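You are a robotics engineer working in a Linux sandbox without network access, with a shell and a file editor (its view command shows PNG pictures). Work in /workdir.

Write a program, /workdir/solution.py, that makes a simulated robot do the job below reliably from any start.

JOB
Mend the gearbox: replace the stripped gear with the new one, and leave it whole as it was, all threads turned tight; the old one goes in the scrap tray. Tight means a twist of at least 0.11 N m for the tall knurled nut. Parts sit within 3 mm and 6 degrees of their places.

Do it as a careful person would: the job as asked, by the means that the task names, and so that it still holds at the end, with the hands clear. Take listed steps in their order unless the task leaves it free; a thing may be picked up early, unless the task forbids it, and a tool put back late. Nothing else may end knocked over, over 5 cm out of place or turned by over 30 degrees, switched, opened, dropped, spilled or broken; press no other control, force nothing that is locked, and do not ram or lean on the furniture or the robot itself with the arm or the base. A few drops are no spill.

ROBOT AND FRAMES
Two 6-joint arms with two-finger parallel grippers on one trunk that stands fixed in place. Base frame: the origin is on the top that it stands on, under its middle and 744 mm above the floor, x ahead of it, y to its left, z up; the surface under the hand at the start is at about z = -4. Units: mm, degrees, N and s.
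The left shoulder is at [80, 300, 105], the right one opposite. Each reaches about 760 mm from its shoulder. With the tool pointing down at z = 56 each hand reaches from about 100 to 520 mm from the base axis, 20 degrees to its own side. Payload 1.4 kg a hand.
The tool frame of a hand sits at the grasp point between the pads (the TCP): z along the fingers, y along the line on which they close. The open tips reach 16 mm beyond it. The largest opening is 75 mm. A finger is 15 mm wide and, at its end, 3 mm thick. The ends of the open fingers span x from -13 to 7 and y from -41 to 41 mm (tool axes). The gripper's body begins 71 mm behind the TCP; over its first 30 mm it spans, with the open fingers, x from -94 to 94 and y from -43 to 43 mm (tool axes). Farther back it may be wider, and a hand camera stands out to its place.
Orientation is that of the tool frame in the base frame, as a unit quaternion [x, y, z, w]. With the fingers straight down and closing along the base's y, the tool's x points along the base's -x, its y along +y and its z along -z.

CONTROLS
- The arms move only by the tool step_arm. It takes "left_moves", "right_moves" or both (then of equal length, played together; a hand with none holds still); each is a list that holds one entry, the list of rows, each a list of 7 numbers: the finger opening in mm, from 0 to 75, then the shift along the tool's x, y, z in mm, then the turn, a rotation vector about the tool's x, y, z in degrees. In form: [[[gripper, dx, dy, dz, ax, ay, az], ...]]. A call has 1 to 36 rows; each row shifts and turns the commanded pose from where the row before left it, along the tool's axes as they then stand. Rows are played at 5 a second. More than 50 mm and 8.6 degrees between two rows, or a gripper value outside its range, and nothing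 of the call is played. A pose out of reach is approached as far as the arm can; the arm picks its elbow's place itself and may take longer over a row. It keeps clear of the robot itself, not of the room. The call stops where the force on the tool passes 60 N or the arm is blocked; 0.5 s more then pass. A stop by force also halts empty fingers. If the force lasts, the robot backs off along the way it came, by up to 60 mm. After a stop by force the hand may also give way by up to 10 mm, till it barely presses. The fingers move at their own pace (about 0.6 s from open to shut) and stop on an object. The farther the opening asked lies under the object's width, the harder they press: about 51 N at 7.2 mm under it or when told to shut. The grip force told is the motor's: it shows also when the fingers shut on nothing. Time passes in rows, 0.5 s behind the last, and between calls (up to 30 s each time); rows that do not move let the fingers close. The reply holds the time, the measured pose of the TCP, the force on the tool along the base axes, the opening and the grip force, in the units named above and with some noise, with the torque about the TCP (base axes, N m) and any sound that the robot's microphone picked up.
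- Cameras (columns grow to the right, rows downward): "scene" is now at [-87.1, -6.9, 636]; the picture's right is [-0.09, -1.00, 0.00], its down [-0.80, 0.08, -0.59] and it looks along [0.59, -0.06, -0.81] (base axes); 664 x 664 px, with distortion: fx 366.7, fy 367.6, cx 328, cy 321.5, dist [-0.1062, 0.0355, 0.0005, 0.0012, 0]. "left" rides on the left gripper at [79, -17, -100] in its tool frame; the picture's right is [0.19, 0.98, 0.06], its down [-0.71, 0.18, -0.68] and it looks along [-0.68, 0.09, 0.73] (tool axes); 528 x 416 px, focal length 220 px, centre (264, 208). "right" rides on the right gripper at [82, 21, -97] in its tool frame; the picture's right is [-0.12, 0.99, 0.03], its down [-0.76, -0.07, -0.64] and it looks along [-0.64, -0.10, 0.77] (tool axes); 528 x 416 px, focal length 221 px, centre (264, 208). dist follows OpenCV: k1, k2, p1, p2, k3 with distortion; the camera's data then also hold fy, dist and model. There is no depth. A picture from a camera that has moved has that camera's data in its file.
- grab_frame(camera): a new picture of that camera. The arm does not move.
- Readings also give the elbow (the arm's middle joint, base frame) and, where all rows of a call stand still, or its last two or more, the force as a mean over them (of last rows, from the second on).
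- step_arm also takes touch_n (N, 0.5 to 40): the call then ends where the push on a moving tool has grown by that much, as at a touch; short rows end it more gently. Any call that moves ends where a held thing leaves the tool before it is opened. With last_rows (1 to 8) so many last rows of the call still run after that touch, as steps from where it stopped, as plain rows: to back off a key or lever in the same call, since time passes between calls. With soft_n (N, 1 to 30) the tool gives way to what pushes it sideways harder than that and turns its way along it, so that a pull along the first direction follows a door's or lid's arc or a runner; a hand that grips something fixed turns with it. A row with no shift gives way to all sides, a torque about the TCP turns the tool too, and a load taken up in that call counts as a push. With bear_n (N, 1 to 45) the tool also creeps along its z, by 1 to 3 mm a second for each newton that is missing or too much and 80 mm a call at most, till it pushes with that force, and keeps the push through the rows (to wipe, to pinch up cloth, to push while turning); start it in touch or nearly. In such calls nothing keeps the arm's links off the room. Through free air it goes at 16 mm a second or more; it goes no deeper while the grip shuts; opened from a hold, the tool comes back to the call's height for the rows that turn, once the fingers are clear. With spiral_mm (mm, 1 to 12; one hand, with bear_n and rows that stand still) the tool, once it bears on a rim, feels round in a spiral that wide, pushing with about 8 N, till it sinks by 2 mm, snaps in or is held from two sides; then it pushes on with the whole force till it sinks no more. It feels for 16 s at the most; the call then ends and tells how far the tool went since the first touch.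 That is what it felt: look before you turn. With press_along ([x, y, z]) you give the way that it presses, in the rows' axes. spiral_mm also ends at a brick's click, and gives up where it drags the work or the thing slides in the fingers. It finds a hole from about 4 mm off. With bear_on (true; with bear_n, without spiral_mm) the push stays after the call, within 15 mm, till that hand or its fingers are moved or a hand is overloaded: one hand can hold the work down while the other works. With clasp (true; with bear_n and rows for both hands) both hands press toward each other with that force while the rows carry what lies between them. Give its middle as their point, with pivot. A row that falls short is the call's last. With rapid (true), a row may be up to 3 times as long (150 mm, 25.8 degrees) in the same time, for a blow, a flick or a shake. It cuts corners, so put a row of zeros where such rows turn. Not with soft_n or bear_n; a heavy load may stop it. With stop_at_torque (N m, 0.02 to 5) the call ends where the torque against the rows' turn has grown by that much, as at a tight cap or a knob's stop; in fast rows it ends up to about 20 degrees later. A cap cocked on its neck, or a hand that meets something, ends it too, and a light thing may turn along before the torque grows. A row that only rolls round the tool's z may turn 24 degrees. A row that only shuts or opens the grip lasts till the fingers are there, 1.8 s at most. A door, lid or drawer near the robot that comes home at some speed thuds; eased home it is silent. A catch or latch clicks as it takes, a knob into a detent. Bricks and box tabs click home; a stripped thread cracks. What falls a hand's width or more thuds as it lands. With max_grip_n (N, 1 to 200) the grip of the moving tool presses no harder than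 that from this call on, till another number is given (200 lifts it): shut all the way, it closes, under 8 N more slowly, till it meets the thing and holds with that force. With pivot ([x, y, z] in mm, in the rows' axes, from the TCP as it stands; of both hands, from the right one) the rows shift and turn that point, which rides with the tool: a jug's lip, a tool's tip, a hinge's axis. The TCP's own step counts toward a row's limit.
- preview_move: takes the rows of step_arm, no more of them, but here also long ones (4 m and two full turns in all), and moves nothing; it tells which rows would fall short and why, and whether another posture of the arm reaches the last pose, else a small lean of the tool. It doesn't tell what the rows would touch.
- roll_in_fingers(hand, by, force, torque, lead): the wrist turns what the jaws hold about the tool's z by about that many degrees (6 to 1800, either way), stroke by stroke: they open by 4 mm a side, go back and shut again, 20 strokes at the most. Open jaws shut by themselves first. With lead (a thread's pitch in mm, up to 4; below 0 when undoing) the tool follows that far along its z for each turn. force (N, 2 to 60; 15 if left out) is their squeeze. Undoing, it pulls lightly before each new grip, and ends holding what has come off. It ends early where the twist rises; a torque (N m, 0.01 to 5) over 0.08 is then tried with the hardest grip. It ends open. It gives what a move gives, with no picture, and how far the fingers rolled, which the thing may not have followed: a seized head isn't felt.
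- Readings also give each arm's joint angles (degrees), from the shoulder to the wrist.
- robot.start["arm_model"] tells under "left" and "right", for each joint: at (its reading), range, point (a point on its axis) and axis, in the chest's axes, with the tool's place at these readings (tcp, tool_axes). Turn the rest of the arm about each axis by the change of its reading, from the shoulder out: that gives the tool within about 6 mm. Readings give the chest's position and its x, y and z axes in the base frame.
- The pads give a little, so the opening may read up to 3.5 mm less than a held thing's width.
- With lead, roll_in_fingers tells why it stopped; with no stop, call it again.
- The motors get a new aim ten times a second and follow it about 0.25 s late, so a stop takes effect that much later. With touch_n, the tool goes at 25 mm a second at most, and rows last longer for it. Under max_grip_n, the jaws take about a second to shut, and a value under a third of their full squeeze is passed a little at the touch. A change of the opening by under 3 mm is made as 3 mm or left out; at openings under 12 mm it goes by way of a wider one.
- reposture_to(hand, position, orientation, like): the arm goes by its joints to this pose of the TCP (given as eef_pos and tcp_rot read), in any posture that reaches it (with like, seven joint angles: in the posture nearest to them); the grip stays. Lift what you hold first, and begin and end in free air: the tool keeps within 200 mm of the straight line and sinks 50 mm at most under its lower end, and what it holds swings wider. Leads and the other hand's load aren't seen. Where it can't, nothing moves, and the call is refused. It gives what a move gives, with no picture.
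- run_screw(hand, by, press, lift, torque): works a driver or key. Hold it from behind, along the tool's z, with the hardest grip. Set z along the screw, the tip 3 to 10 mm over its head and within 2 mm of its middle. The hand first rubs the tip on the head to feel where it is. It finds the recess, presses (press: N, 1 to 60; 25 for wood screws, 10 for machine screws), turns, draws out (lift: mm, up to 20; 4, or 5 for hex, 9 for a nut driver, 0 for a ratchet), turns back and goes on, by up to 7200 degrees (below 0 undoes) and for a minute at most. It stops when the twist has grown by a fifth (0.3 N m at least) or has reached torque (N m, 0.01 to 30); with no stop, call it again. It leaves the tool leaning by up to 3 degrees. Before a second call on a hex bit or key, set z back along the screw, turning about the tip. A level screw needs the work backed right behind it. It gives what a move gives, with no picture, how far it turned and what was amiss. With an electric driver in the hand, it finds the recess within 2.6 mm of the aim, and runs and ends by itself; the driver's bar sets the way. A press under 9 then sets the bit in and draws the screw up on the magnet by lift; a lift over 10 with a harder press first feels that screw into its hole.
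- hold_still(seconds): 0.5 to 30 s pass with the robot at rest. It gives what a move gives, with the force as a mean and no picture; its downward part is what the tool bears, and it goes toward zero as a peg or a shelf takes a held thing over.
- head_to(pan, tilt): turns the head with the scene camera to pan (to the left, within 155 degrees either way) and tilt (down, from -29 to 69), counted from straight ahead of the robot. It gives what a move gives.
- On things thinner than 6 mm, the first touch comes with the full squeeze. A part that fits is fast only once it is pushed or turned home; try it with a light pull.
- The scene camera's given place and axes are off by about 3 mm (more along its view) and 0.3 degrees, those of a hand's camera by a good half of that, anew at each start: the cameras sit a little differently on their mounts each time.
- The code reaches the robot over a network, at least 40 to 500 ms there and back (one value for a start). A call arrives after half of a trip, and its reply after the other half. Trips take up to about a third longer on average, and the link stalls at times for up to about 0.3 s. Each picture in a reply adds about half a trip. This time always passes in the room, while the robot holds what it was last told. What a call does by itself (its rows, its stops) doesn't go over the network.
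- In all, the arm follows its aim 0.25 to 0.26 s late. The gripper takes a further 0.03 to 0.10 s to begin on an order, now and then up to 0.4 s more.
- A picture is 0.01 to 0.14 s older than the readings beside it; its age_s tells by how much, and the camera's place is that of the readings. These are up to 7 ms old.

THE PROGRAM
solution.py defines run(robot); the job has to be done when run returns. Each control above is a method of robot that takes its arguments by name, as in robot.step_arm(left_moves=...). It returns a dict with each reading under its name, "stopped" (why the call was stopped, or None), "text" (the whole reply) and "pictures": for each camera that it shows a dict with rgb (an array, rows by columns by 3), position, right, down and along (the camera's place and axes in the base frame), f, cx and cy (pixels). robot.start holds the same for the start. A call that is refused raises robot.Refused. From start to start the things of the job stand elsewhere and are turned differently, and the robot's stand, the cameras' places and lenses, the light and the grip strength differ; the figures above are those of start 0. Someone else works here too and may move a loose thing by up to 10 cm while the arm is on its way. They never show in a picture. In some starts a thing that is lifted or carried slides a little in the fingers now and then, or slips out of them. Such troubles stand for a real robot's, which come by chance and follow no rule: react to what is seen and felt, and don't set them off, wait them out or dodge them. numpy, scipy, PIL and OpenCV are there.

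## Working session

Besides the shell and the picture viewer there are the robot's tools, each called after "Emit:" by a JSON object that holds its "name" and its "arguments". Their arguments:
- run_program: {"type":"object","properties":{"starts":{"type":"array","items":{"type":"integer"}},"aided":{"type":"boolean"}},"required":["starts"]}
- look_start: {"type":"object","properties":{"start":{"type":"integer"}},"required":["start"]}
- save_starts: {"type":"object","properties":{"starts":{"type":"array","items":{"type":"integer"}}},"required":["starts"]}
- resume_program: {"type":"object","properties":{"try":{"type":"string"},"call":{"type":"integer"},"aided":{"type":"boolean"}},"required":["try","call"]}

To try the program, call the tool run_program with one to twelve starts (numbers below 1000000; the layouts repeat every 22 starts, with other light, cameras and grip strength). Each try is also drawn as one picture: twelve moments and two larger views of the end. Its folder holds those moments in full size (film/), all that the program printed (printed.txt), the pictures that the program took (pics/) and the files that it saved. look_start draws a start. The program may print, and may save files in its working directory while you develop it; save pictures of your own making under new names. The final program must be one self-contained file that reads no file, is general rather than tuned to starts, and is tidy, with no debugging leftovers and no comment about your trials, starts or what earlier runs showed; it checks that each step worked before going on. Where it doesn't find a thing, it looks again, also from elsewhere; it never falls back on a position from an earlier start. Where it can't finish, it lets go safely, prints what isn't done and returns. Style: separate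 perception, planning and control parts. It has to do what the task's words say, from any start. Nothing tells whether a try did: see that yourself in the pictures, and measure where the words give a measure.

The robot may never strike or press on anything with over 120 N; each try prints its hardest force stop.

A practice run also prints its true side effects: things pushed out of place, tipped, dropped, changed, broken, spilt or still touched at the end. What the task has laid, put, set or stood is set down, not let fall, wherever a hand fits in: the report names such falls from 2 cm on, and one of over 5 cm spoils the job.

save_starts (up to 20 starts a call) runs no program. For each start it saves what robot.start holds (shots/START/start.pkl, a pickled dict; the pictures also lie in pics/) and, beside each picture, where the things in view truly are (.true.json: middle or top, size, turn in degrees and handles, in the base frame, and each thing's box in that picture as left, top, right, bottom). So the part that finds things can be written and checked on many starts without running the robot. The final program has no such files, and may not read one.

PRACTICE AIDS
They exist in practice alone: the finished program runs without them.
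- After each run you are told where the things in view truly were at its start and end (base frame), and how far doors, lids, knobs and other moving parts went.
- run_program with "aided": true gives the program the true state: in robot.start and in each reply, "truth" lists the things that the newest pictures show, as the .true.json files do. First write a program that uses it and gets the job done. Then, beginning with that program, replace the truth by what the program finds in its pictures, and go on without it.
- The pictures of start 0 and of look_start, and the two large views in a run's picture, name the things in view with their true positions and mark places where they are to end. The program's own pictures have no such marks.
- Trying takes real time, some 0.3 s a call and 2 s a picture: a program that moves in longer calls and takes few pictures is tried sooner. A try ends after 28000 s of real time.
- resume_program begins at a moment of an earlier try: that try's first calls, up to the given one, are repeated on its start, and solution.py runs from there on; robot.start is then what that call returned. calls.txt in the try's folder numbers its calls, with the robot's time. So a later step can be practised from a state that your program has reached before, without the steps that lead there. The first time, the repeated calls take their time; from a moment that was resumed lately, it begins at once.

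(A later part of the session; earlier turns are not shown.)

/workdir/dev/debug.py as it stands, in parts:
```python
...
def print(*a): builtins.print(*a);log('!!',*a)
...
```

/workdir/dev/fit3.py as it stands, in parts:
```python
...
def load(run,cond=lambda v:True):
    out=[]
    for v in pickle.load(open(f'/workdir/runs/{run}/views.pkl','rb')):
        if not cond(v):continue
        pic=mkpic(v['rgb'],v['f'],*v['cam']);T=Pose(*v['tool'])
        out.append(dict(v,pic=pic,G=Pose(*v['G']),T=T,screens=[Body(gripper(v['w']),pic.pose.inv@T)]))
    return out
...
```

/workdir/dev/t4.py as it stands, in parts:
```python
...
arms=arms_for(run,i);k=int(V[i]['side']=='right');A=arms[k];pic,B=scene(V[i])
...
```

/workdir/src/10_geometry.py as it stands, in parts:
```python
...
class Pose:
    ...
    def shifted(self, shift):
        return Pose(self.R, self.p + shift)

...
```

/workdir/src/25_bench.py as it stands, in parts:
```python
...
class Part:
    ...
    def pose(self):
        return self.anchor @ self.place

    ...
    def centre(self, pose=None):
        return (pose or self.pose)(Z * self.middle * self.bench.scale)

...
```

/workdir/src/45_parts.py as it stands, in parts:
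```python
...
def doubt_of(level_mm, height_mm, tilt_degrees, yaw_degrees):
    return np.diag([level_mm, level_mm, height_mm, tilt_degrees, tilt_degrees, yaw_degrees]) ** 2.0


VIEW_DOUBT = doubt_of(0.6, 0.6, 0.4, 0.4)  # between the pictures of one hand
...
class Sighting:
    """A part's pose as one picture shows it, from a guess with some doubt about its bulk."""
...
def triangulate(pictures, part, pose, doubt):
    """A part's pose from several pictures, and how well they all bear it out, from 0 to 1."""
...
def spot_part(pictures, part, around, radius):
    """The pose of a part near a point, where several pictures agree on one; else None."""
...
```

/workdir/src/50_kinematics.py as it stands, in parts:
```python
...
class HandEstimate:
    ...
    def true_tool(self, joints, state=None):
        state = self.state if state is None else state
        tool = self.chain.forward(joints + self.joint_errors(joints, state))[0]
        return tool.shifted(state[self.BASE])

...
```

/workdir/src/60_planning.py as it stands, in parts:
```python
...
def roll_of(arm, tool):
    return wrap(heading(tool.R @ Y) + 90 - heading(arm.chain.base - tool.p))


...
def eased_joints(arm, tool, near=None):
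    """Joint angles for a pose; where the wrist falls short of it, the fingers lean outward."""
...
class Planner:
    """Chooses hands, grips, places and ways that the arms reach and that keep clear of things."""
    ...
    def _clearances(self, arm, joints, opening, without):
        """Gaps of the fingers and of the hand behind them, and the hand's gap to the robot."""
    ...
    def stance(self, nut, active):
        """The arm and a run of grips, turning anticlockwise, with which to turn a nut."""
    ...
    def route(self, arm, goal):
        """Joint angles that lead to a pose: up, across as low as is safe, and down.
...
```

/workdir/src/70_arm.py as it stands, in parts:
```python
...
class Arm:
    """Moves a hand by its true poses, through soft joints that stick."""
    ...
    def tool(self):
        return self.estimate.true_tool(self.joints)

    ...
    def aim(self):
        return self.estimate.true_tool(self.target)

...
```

View /workdir/dev/a.png

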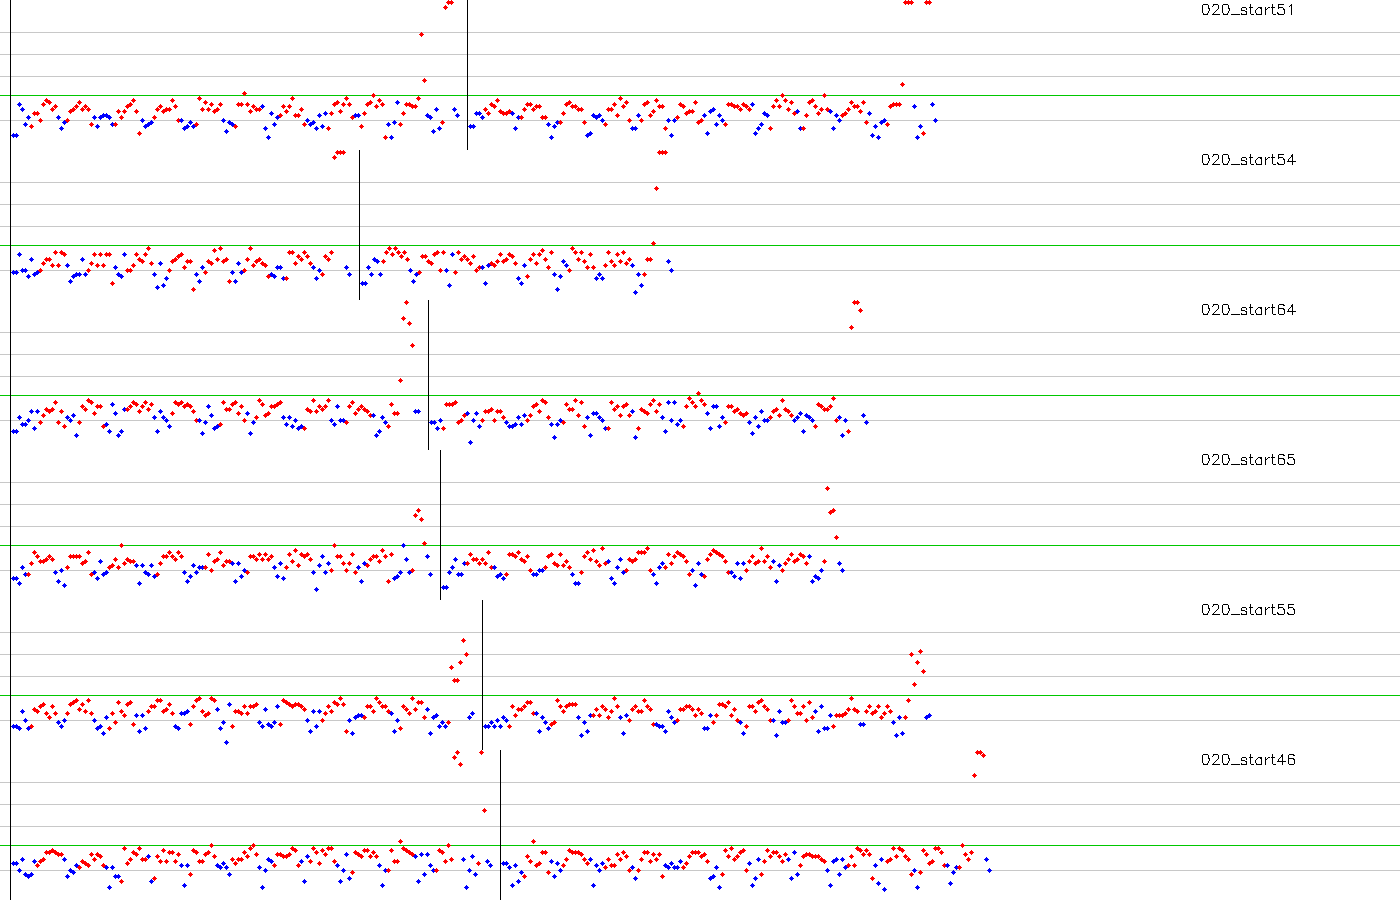

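```bash
cd /workdir/dev && grep -v "look \|sight" ../runs/020_start52/log.txt | sed -n '/left the tool/,/tighten/p' | cut -c1-180; echo; head -40 ../runs/020_start54/log.txt | cut -c1-180
```

```text
 371  505s     > stopped in row 11 (left hand): the held thing left the tool; the commanded pose is now the measured one
 371  505s  !! Trouble: the left hand stopped: stopped in row 11 (left hand): the held thing left the tool; the commanded pose is now the measured one.
 371  505s  recover
 374  508s  fit inner nut
 386  523s    look_round [248.8  14.4  90.2] 3 
 401  538s     look_round [265.7  82.5  63.4] 5 cpu 1.4
 401  538s    _measure inner nut lost [-150.2   82.5  131.3] tilt 0 | true-est [ -56.8   14.7 -123.3] tilt 90 cpu 1.5
 410  546s    look_round [178.3  79.6  20. ] 3 
 425  561s     look_round [260.7  83.1  68.6] 5 cpu 1.4
 425  561s    _measure inner nut lost [-150.2   82.5  131.3] tilt 0 | true-est [ -56.8   14.7 -123.3] tilt 90 cpu 1.6
 434  571s    look_round [241.6 -85.4  20. ] 3 
 449  588s     look_round [305.  -39.   19.3] 5 cpu 1.5
 449  588s    _measure inner nut lost [-150.2   82.5  131.3] tilt 0 | true-est [ -56.8   14.7 -123.3] tilt 90 cpu 1.7
 458  595s    look_round [353.5   6.9  20. ] 3 
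 473  615s     look_round [448.6  18.   11.9] 5 cpu 2.7
 473  615s    _measure inner nut lost [-150.2   82.5  131.3] tilt 0 | true-est [ -56.8   14.7 -123.3] tilt 90 cpu 2.8
 482  623s    look_round [362.8 136.5  20. ] 3 
 497  639s     look_round [359.  213.1  10.6] 5 cpu 1.1
 497  639s    _measure inner nut loose [-206.2   96.1    7.4] tilt 89 | true-est [-0.8  1.   0.6] tilt 90 cpu 1.5
 497  639s   find inner nut loose [-206.2   96.1    7.4] tilt 89 | true-est [-0.8  1.   0.6] tilt 90 cpu 28.7
 498  639s    grasp left lean 50 world 39 roll -78 at [359.1 200.    2.1] 
 500  643s    confirm inner nut moved [-1.1  0.1  0.1 -0.   0.  -0.9] 
 506  652s   take inner nut held [-205.9   94.1   19.6] tilt 89 | true-est [-1.   2.1  0.4] tilt 90 w 14.0 
 506  652s   park inner nut
 507  652s    parking [375.  256.1  -4.3] tilt 5 roll 95 
 509  656s    check_hold inner nut held [-250.   110.7   26.4] tilt 8 | true-est [-2.1  1.3  2.6] tilt 6 place [-15.5   0.   25.4] 
 516  664s     lower 1.5 
 519  668s     _let_go inner nut lost [-248.8  109.4   15.7] tilt 5 | true-est [-3.3  2.6 -1.7] tilt 0 w 28.1 
 519  668s    _stand inner nut lost [-248.8  109.4   15.7] tilt 5 | true-est [-3.3  2.6 -1.7] tilt 0 w 28.1 
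 531  682s     look_round [383.4 256.8   5. ] 3 
 546  696s      look_round [378.3 258.   19.5] 5 
 546  696s     _measure inner nut loose [-251.   111.3   12.5] tilt 0 | true-est [-1.1  0.7  1.5] tilt 0 cpu 1.2
 546  696s    find inner nut loose [-251.   111.3   12.5] tilt 0 | true-est [-1.1  0.7  1.5] tilt 0 cpu 4.9
 548  696s    grasp left lean 0 world 0 roll -0 at [377.8 256.7  -5.7] 
 550  700s    confirm inner nut moved [-0.1  0.4 -0.1  0.1 -0.   0. ] 
 557  709s   take inner nut held [-252.4  111.    24.9] tilt 0 | true-est [-0.6  0.9  1.1] tilt 1 w 14.0 cpu 5.2
 560  714s   check_hold inner nut held [-47.7  -2.6 103.9] tilt 1 | true-est [0.  0.6 1.1] tilt 1 place [ 0.2  0.  33.2] 
 567  723s   lower 5.5 
 570  727s   _let_go inner nut loose [-46.5   0.1  88.9] tilt 1 | true-est [-0.3 -0.1  1.1] tilt 0 w 28.1 
 571  727s   confirm inner nut moved [-0.3  0.4  1.9 -0.1  0.1 -0. ] 
 571  727s  tighten inner nut

   0    0s  true scale 0.923728813559322
  10   16s    look 0 left fix [-8.7  4.2 -5.2 -1.8  0.6  2.2] s 0.926 drift [-0.1  0.3 -0. ]
  12   18s    look 1 left fix [ 0.3 -0.2  0.6 -0.1 -0.  -0.1] s 0.928 drift [-0.1  0.  -0.4]
  14   20s    look 2 left fix [-0.1  0.2 -0.  -0.   0.  -0. ] s 0.926 drift [ 0.1 -0.2 -0.5]
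  19   25s    look 3 left fix [-1.1  1.  -0.2  0.4 -0.1 -0.1] s 0.924 drift [ 0.1 -0.  -0.2]
  21   30s    look 4 left fix [ 1.   0.4 -1.8  0.5 -0.1 -0.2] s 0.924 drift [-0.2 -0.1 -0.3]
  23   35s    look 5 left NOFIX [ 0. -0.  0. -0. -0. -0.] s 0.924 drift [-0.4  0.2 -0.1]
  23   35s   look_round [ 16.5 139.    5. ] 3 cpu 2.3
  29   40s     look 6 left NOFIX [ 0. -0.  0. -0. -0. -0.] s 0.924 drift [-0.5  0.7 -0.2]
  31   44s     look 7 left fix [ 0.5  0.2 -0.8  0.2 -0.1 -0.1] s 0.924 drift [-0.5  0.2 -0.4]
  33   50s     look 8 left fix [ 0.4 -0.5  0.8 -0.1 -0.2  0.1] s 0.924 drift [-0.4 -0.3 -0.2]
  33   50s    look_round [ 14.7 139.4  18.5] 3 cpu 1.3
  33   50s   _measure new gear lost [-10.2  -2.8  64.9] tilt 0 | true-est [   2.2 -279.3  -53.9] tilt 0 cpu 1.4
  38   54s    look 9 left fix [ 0.8 -0.9  1.8 -0.3 -0.4  0. ] s 0.924 drift [ 0.1 -0.2 -0.1]
  40   56s    look 10 left fix [-0.1  0.4 -0.1 -0.   0.1  0.1] s 0.924 drift [-0.4 -0.2 -0.4]
  42   59s    look 11 left fix [ 0.1 -0.1 -0.3 -0.   0.1  0. ] s 0.924 drift [-0.6  0.2 -0.3]
  42   59s   look_round [248.3 137.8  87.2] 3 
  47   64s    look 12 left fix [ 0.4 -0.2  0.9 -0.1 -0.2  0. ] s 0.925 drift [-0.2  0.2 -0.3]
  49   67s    look 13 left fix [ 0.1  0.   0.2 -0.  -0.1 -0. ] s 0.925 drift [-0.4 -0.1 -0.4]
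  51   70s    look 14 left fix [ 0.5 -0.2  0.5 -0.1 -0.2  0.1] s 0.925 drift [ 0.  -0.3 -0.3]
  51   70s   look_round [168.5 191.3  20. ] 3 
  56   77s    look 15 left fix [ 0.  -0.2 -2.   0.2  0.1  0. ] s 0.925 drift [ 0.2 -0.8 -0.1]
  58   79s    look 16 left fix [-0.1  0.8 -0.3  0.2 -0.1 -0. ] s 0.925 drift [-0.4  0.  -0.4]
  60   81s    look 17 left fix [ 0.5  0.  -1.5  0.1  0.1  0. ] s 0.924 drift [-0.7  0.1 -0.1]
  60   81s   look_round [256.7  38.2  20. ] 3 
  65   87s    look 18 left fix [ 0.6 -0.5 -0.1 -0.2  0.1 -0. ] s 0.923 drift [-0.5 -0.1 -0.2]
  67   89s    look 19 left fix [ 0.   0.1  0.4 -0.  -0.1  0.1] s 0.923 drift [-0.2 -0.3 -0.1]
  69   91s    look 20 left fix [0.4 0.7 0.4 0.  0.  0.1] s 0.923 drift [ 0.3  0.5 -0.4]
  69   91s   look_round [352.9 146.6  20. ] 3 
  74   97s    look 21 left fix [ 0.3  0.2  1.2 -0.1 -0.2 -0. ] s 0.923 drift [ 0.5 -0.3 -0.4]
  76   99s    look 22 left fix [ 0.5  0.   0.3 -0.1 -0.1  0.1] s 0.923 drift [-0.1 -0.2 -0.3]
  78  101s    look 23 left fix [ 0.3 -0.3 -0.3  0.   0.1 -0. ] s 0.923 drift [-0.4 -0.4 -0. ]
  78  101s   look_round [342.  276.2  20. ] 3 
  83  107s    look 24 left fix [-0.1 -0.6  0.5 -0.1 -0.1 -0. ] s 0.924 drift [-0.2 -0.1 -0.3]
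  85  110s    look 25 left fix [-0.   0.2  0.5 -0.1 -0.1  0.2] s 0.923 drift [-0.1 -0.3 -0.3]
  87  114s    look 26 left fix [ 0.6 -0.2  0.4 -0.2 -0.1  0. ] s 0.923 drift [ 0.3  0.2 -0.3]
  87  114s   look_round [158.4 310.8  20. ] 3 cpu 1.4
  92  121s    look 27 left fix [-0.5  1.  -2.8  0.5  0.1 -0.2] s 0.925 drift [-0.4 -0.5  0.1]
  94  124s    look 28 left NOFIX [ 0.  0.  0.  0. -0. -0.] s 0.925 drift [-0.7 -0.6  0. ]
  96  126s    look 29 left NOFIX [ 0.  0.  0.  0. -0. -0.] s 0.925 drift [-1.  -0.4 -0.8]
```

```bash
cd /workdir/dev && cat t5.py t4.py; cat > t14.py <<'E'
from lib import *
V=views('020_start54')
for i in range(2,10): print(i,V[i]['n'],V[i]['hands'][0][0][1],[(t['centre'],t.get('yaw')) for t in V[i]['truth'] if 'new' in t['name']])
run='020_start54';i=[k for k,v in enumerate(V) if v['n']<=217][-1]
_,B=scene(V[i],run);arms=arms_for(run,i);pl=Planner(B,arms);a=arms[0]
N=B.nuts[0];st=pl.stance(N,a);goal=(N.pose@st[1][0]).shifted(Z*22)
for h in (0,40,80):
    q0=eased_joints(a,a.aim.shifted(Z*h));q1=eased_joints(a,goal.shifted(Z*max(h-40,0)))
    print(h,a.aim.p,goal.p,round(roll_of(a,a.aim)),round(roll_of(a,goal)),q0,[np.round(pl._clearances(a,q,a.opening,None)).tolist() for q in np.linspace(q0,q1,12)])
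print(pl.route(a,goal) is None)
run='020_start64';V=views(run)
for i,v in enumerate(V):
    if 228<v['n']<240:
        _,B=scene(V[i],run);arms=arms_for(run,i);pl=Planner(B,arms);a=arms[0]
        print(i,v['n'],a.tool.p,pl._clearances(a,a.joints,25,B.lid))
E
python t14.py; python t4.py 020_start64 227 239; python t5.py "020_start58:new gear"
```

```text
from lib import *
import re
ims=[]
for arg in sys.argv[1:]:
    run,name=arg.split(':')
    n=int([l for l in open(f'/workdir/runs/{run}/log.txt') if 'no hand' in l][0].split()[0])
    V=views(run);i=min(k for k,v in enumerate(V) if v['n']>n);j=max(k for k,v in enumerate(V) if v['n']<=n)
    arms=arms_for(run,j);pic,B=scene(V[i],run);P=part_of(B,name);P.put(LOOSE,P.pose);pl=Planner(B,arms)
    ims.append(scene(V[j])[0].rgb[...,::-1])
    R=[]
    for g in pl._grips(P,P.pose):
        for a in arms:
            T=P.pose@g;q=a.estimate.joints_for(T)
            if a.chain.room(q)>2.5 and abs(roll_of(a,T))<135:
                c=np.array([*pl._clearances(a,q,opening_for(P,g),P),pl._from_strange(T)])
                R.append(((c-[.5,5,8,-25]).min(),a.side,round(lean_of(g)),round(lean_of(T)),round(roll_of(a,T)),c))
    R.sort(key=lambda r:-r[0]);print(run,P.pose.p,tilt_of(P.pose),len(R))
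    for r in R[:3]:print('   ',*r[1:])
grid(ims,len(ims),'a.png')
from lib import *
run=sys.argv[1];a,b=map(int,sys.argv[2:4])
H=pickle.load(open(f'/workdir/runs/{run}/hist.pkl','rb'))
V=views(run);i=max(k for k,v in enumerate(V) if v['n']<=a)
arms=arms_for(run,i);k=int(V[i]['side']=='right');A=arms[k];pic,B=scene(V[i])
np.set_printoptions(precision=1)
for h in H[a-1:b]:
    q,t,w,tq=h[2][k];T=A.estimate.true_tool(q);M=A.estimate.true_tool(t)
    print(h[0],h[1],q,t-q,'w',w,T.p,T.p-M.p,[round(Body([s],T).hull[:,2].min()-B.table) for s in PALM+CAMERA_AND_WRIST+fingers(w)[:2]])
2 14 [259.21 140.95 146.65] [([17.0, 136.0, 9.0], 69.0)]
3 19 [ 58.   133.7   89.85] [([17.0, 136.0, 9.0], 69.0)]
4 21 [ -3.39 160.38 113.83] [([17.0, 136.0, 9.0], 69.0)]
5 23 [ 25.39 166.26  90.24] [([-30.0, 117.0, 9.0], 69.0)]
6 29 [ 22.52 168.17  77.88] [([-30.0, 117.0, 9.0], 69.0)]
7 31 [ -6.29 160.32 107.06] [([-30.0, 117.0, 9.0], 69.0)]
8 33 [ 54.91 130.89  80.28] [([-30.0, 117.0, 9.0], 69.0)]
9 38 [259.09 140.01 170.77] [([-30.0, 117.0, 9.0], 69.0)]
0 [-25.05 150.15  55.61] [252.06  93.61 116.13] -58 -119 [128.37 -14.22 131.16  63.24  91.67 -50.8 ] [[40.0, 40.0, 30.0], [40.0, 40.0, 11.0], [40.0, 40.0, -8.0], [40.0, 40.0, -23.0], [40.0, 40.0, -30.0], [40.0, 40.0, -19.0], [40.0, 40.0, 4.0], [40.0, 40.0, 28.0], [40.0, 40.0, 40.0], [31.0, 40.0, 40.0], [22.0, 40.0, 40.0], [17.0, 40.0, 40.0]]
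40 [-25.05 150.15  55.61] [252.06  93.61 116.13] -58 -119 [128.37 -15.77 123.07  72.88  91.67 -50.8 ] [[40.0, 40.0, 29.0], [40.0, 40.0, 11.0], [40.0, 40.0, -8.0], [40.0, 40.0, -23.0], [40.0, 40.0, -30.0], [40.0, 40.0, -13.0], [40.0, 40.0, 10.0], [40.0, 40.0, 31.0], [40.0, 40.0, 40.0], [31.0, 40.0, 40.0], [26.0, 40.0, 40.0], [17.0, 40.0, 40.0]]
80 [-25.05 150.15  55.61] [252.06  93.61 116.13] -58 -119 [128.37 -15.76 113.97  81.97  91.67 -50.8 ] [[40.0, 40.0, 30.0], [40.0, 40.0, 10.0], [40.0, 40.0, -7.0], [40.0, 40.0, -24.0], [40.0, 40.0, -22.0], [40.0, 40.0, -0.0], [40.0, 40.0, 20.0], [40.0, 40.0, 40.0], [40.0, 40.0, 40.0], [40.0, 40.0, 40.0], [40.0, 40.0, 40.0], [40.0, 40.0, 40.0]]
True
16 229 [177.49 -17.71  45.6 ] (np.float64(39.532641367739004), 39.933452087973116, 40.0)
17 238 [181.43 -14.71  62.44] (40.0, 40.0, 40.0)
227 parking lid [ 50.8  30.9  64.4  83.9  90.1 -32.2] [ 0.1  0.2 -0.3  0.1 -0.1  0.1] w 10.9 [306.3  28.7 123.3] [0.2 1.  0.1] [194, 192, 204, 258, 114, 145]
228 park lid [ 70.4  26.2  88.9  64.   89.9 -12.7] [-0.3 -0.4  0.8 -0.3  0.1 -0.2] w 10.9 [177.9 -18.6  47. ] [-1.3 -3.   0.8] [118, 116, 128, 182, 38, 69]
229 check_hold lid [ 70.4  26.2  88.9  64.   89.9 -12.7] [-0.3 -0.4  0.8 -0.3  0.1 -0.2] w 10.9 [177.9 -18.6  47. ] [-1.3 -3.   0.8] [118, 116, 128, 182, 38, 69]
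230 _stand lid [ 69.6  25.9  90.7  62.6  90.1 -12.6] [ 0.3 -0.1 -0.3  0.3 -0.1 -0.2] w 10.9 [182.1 -14.1  41.6] [ 1.4  1.2 -1.7] [112, 111, 122, 177, 33, 64]
231 _stand lid [ 70.   25.9  90.6  62.8  90.  -12.9] [ 0.1 -0.  -0.2  0.1 -0.   0.1] w 10.9 [179.7 -14.8  42.1] [ 0.6  0.9 -1. ] [113, 111, 123, 177, 33, 64]
232 _stand lid [ 70.1  25.7  90.6  62.8  89.8 -12.8] [ 0.   0.1 -0.2  0.1  0.2  0. ] w 10.9 [178.6 -15.3  42.8] [-0.5  0.4 -0.3] [114, 112, 123, 178, 34, 65]
233 lower  [ 70.2  25.6  91.3  62.1  90.3 -12.9] [-0.1  0.4 -0.5  0.2 -0.3  0.1] w 10.9 [179.1 -14.6  40.4] [-0.   1.2  0.3] [111, 109, 121, 175, 31, 62]
234 lower  [ 69.9  25.8  91.2  61.8  90.2 -12.8] [-0.1  0.3  0.1 -0.1 -0.2 -0.1] w 10.9 [180.9 -15.4  39.4] [ 0.3 -0.2  2.3] [110, 108, 119, 174, 30, 61]
235 _let_go lid [ 69.9  25.8  91.2  61.9  90.3 -12.8] [ 0.1 -0.  -0.  -0.1 -0.  -0. ] w 10.9 [181.2 -14.6  39.3] [ 0.3  0.8 -0.1] [110, 108, 120, 174, 30, 61]
236 _let_go lid [ 69.9  25.9  91.1  62.   90.3 -12.7] [ 0.  -0.1  0.1 -0.2 -0.  -0. ] w 25.0 [181.1 -14.9  39.4] [0.2 0.5 0. ] [110, 108, 120, 174, 30, 61]
237 _let_go lid [ 70.1  24.6  87.3  66.9  90.2 -12.9] [ 0.1  0.1 -0.1 -0.   0.   0.2] w 25.0 [180.  -15.1  63.8] [0.3 0.7 0.4] [134, 132, 144, 199, 55, 86]
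238 confirm lid [ 70.1  24.6  87.3  66.9  90.2 -12.9] [ 0.1  0.1 -0.1 -0.   0.   0.2] w 25.0 [180.  -15.1  63.8] [0.3 0.7 0.4] [134, 132, 144, 199, 55, 86]
239 look_round  [ 70.   24.6  87.3  66.9  90.1 -13.1] [ 0.2  0.1 -0.1 -0.   0.1  0.3] w 25.0 [180.2 -15.   63.6] [0.6 0.8 0.2] [134, 132, 144, 199, 55, 85]
020_start58 [98.59 -4.35 -4.69] 0.027423743661803397 242
    right 24 24 76 [ 13.87   1.71   3.4  135.57]
    left 16 16 20 [ 14.24  11.61   2.96 139.17]
    right 32 32 76 [ 10.38  -0.92  14.81 118.07]
```

```bash
cd /workdir/dev && cat > t15.py <<'E'
from lib import *
np.set_printoptions(precision=1)
for d in sorted(glob.glob('/workdir/runs/020_*'))+sorted(glob.glob('/workdir/runs/017_*')):
    run=d.split('/')[-1];H=pickle.load(open(d+'/hist.pkl','rb'));V=views(run);out=[];cur=[]
    st=pickle.load(open(f'/workdir/shots/0/start.pkl','rb'));arms=[Arm(None,s,st) for s in('left','right')]
    for h0,h in zip(H,H[1:]):
        if h[1].startswith('lower'):
            if not cur: kind=h0[1]
            k=int(np.abs(h[2][1][1]-h0[2][1][1]).max()>0);A=arms[k];q,t,w,tq=h[2][k]
            cur.append((A.estimate.true_tool(q).p-A.estimate.true_tool(t).p)[2])
        elif cur:
            if kind.startswith('_stand'): out.append(' '.join('%.1f'%c for c in cur))
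            cur=[]
    print(run,' | '.join(out))
E
python t15.py; grep -h -A1 "lower" ../runs/020*/log.txt | grep -v "^--" | paste - - | awk '{print $4}' | sort -n | tr '\n' ' '
```

```text
020_start46 1.3 1.1 1.5 0.5 1.3 4.1 | 0.2 -0.3 0.5 1.4 4.1 | 1.2 -0.3 0.4 1.3 4.2 | -0.6 0.2 0.0 -0.2 0.3 3.4
020_start47 0.5 0.7 0.1 0.4 3.1 | -0.3 0.1 0.2 0.1 3.0 | 1.5 0.7 0.8 1.4 3.4 | -0.5 1.4 0.8 0.6 2.2
020_start50 0.4 -0.3 -0.3 0.0 0.4 3.3 | -0.6 -0.3 0.4 0.3 0.1 1.5 4.4 | 0.1 -0.5 -0.8 -0.5 2.4 | 0.2 1.1 0.8 1.4 0.4 2.1 4.8
020_start51 0.8 0.3 0.0 -0.4 1.6 4.3 | 1.6 -0.3 -0.2 1.0 2.7 | 0.2 0.1 1.4 1.7 4.5 | 0.0 -0.4 -1.3 -1.0 1.6 4.6
020_start52 1.3 0.9 2.3 | 0.4 -0.2 0.1 0.5 -0.2 1.7 4.4 | 1.0 0.2 -0.5 0.4 3.3 | 0.5 1.0 0.8 0.8 2.3 | -0.5 -0.3 -0.3 1.9 4.5
020_start54 -0.2 -1.1 0.3 0.3 1.4 4.2 | 0.1 -0.6 -1.3 1.4 4.1 | -0.2 -0.6 -1.3 1.4 4.1 | -1.1 -1.3 -1.6 1.1 4.0
020_start55 1.7 1.0 0.2 0.7 1.5 4.4 | -0.2 -0.3 0.4 -0.4 1.7 4.7 | -0.0 0.6 2.0 0.8 3.0 | 0.3 1.1 -1.1 1.4 3.3
020_start56 1.1 -0.2 -1.4 -0.4 2.6 | -0.4 -0.5 -1.8 -0.5 2.6 | -0.5 -0.5 -0.8 1.8 4.7 | -1.1 0.4 -1.0 0.6 1.0 3.7
020_start58 -0.3 -1.1 -0.3 1.4 2.3 | -0.4 0.1 -0.8 -1.0 0.0 -0.3 2.6 | -0.8 -0.6 -0.2 0.2 3.1 | 0.8 -0.6 3.0
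020_start63 -1.3 -1.3 0.7 0.2 0.5 2.7 | 0.2 0.1 -0.8 -0.2 2.9 | -0.5 -0.0 0.7 1.4 4.2 | -0.4 -1.0 -0.5 1.0 3.5
020_start64 0.6 0.4 -0.4 0.6 3.6 | 0.7 0.1 1.2 0.5 2.7 | 0.3 2.3 | 1.2 1.3 -0.3 -0.8 1.8 4.0
020_start65 -0.3 -0.9 0.9 0.3 3.6 | 0.6 0.6 0.3 0.6 3.0 | -0.4 -0.5 0.8 1.6 4.5 | -0.5 -0.8 -1.3 1.4 3.6
017_start23 0.1 0.5 -0.2 0.2 3.2 | -0.3 0.5 -0.0 -0.2 0.1 2.1 4.9 | -0.4 -0.5 -0.5 -0.0 2.9 | -0.6 0.0 -0.3 -0.9 2.1 4.3
017_start24 1.8 2.2 2.5 | -0.7 -1.8 -1.3 0.3 0.5 3.3 | 0.9 1.3 2.9 | 1.0 0.5 -0.2 -0.5 -0.9 1.5 4.3
017_start26 -0.2 0.5 -0.0 -0.6 0.5 3.1 | -1.3 0.3 1.0 1.9 2.0 3.0 | -0.1 0.1 0.8 1.2 3.9 | 0.3 1.3 2.5
017_start28 0.2 0.9 0.8 1.2 3.1 | -0.5 -0.6 0.7 0.4 0.9 3.8 | 0.4 0.8 0.9 1.9 4.4 | 0.9 -0.8 0.5 0.1 0.2 2.8
017_start30 0.3 -0.5 0.3 0.1 2.9 | 0.4 0.4 -0.4 -0.5 1.4 4.1 | 0.5 0.1 -0.8 0.8 2.7 | -0.0 -0.0 0.5 0.3 3.2
017_start32 0.0 -0.4 -0.4 -0.8 1.0 3.9 | 1.1 -0.9 0.9 0.6 2.5 | -0.0 0.4 -0.1 2.1 4.9 | -0.4 1.3 1.7 1.0 3.5
-6.4 -4.6 -4.6 -4.2 -3.3 -2.7 -2.6 -2.5 -2.3 -2.0 -1.9 -1.8 -1.7 -1.7 -1.6 -1.4 -1.3 -0.7 -0.7 -0.7 -0.6 -0.6 -0.6 -0.6 -0.5 -0.5 -0.5 -0.4 -0.4 -0.4 -0.3 -0.3 -0.2 -0.1 -0.1 -0.1 -0.0 -0.0 0.0 0.0 0.0 0.0 0.1 0.2 0.3 0.3 0.3 0.4 0.4 0.4 0.6 0.6 0.6 0.6 0.7 1.0 1.0 1.1 1.1 1.1 1.2 1.3 1.4 1.5 1.5 1.6 1.7 1.8 2.0 2.1 2.3 2.7 2.9 3.1 3.2 3.5 3.6 3.6 3.8 3.9 4.0 4.1 4.2 4.3 4.4 4.4 4.4 4.5 4.6 4.6 4.7 4.8 5.3 5.5 5.5 6.0 7.6 7.8 8.3 10.5 15.5 19.3 
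```

```bash
cd /workdir/dev && cat > t14.py <<'E'
from lib import *
for run,name,L in (('020_start52','inner nut',((401,(248,14,90)),(425,(178,80,20)),(449,(241,-85,20)),(473,(353,7,20)),(497,(362,136,20)))),('020_start54','new gear',((195,(370,130,5)),))):
  V=views(run)
  for n,pt in L:
    I=[i for i,v in enumerate(V) if v['n']<=n][-8:]
    _,B=scene(V[I[-1]],run);P=part_of(B,name);pics=[scene(V[i])[0] for i in I]
    pose=spot_part(pics[:3],P,np.array(pt,float),110)
    if pose is None: print('none');continue
    print(P.centre(pose),[round(Sighting(p,P,pose,VIEW_DOUBT,tries=0).agreement,2) for p in pics[:3]])
    pose,m=triangulate(pics[3:],P,pose,doubt_of(2,2,4,4));print('   ',round(m,2),[round(Sighting(p,P,pose,VIEW_DOUBT,tries=0).agreement,2) for p in pics[3:]])
E
python t14.py
```

```text
[265.95  82.82  53.38] [0.1, 0.73, 0.68]
    0.49 [0.61, 0.75, 0.6, 0.03, 0.0]
[264.97  80.08  51.83] [0.42, 0.62, 0.7]
    0.48 [0.6, 0.73, 0.58, 0.25, 0.03]
[304.89 -38.98  10.04] [0.25, 0.62, 0.62]
    0.36 [0.33, 0.59, 0.6, 0.03, 0.27]
[448.71  17.98   3.53] [0.56, 0.38, 0.58]
    0.0 [0.18, 0.39, 0.38, 0.33, 0.25]
[359.12 212.89   2.89] [0.6, 0.88, 0.82]
    0.69 [0.68, 0.85, 0.53, 0.76, 0.64]
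[463.28 103.41  11.92] [0.33, 0.63, 0.65]
    0.0 [0.54, 0.58, 0.25, 0.41, 0.1]
```

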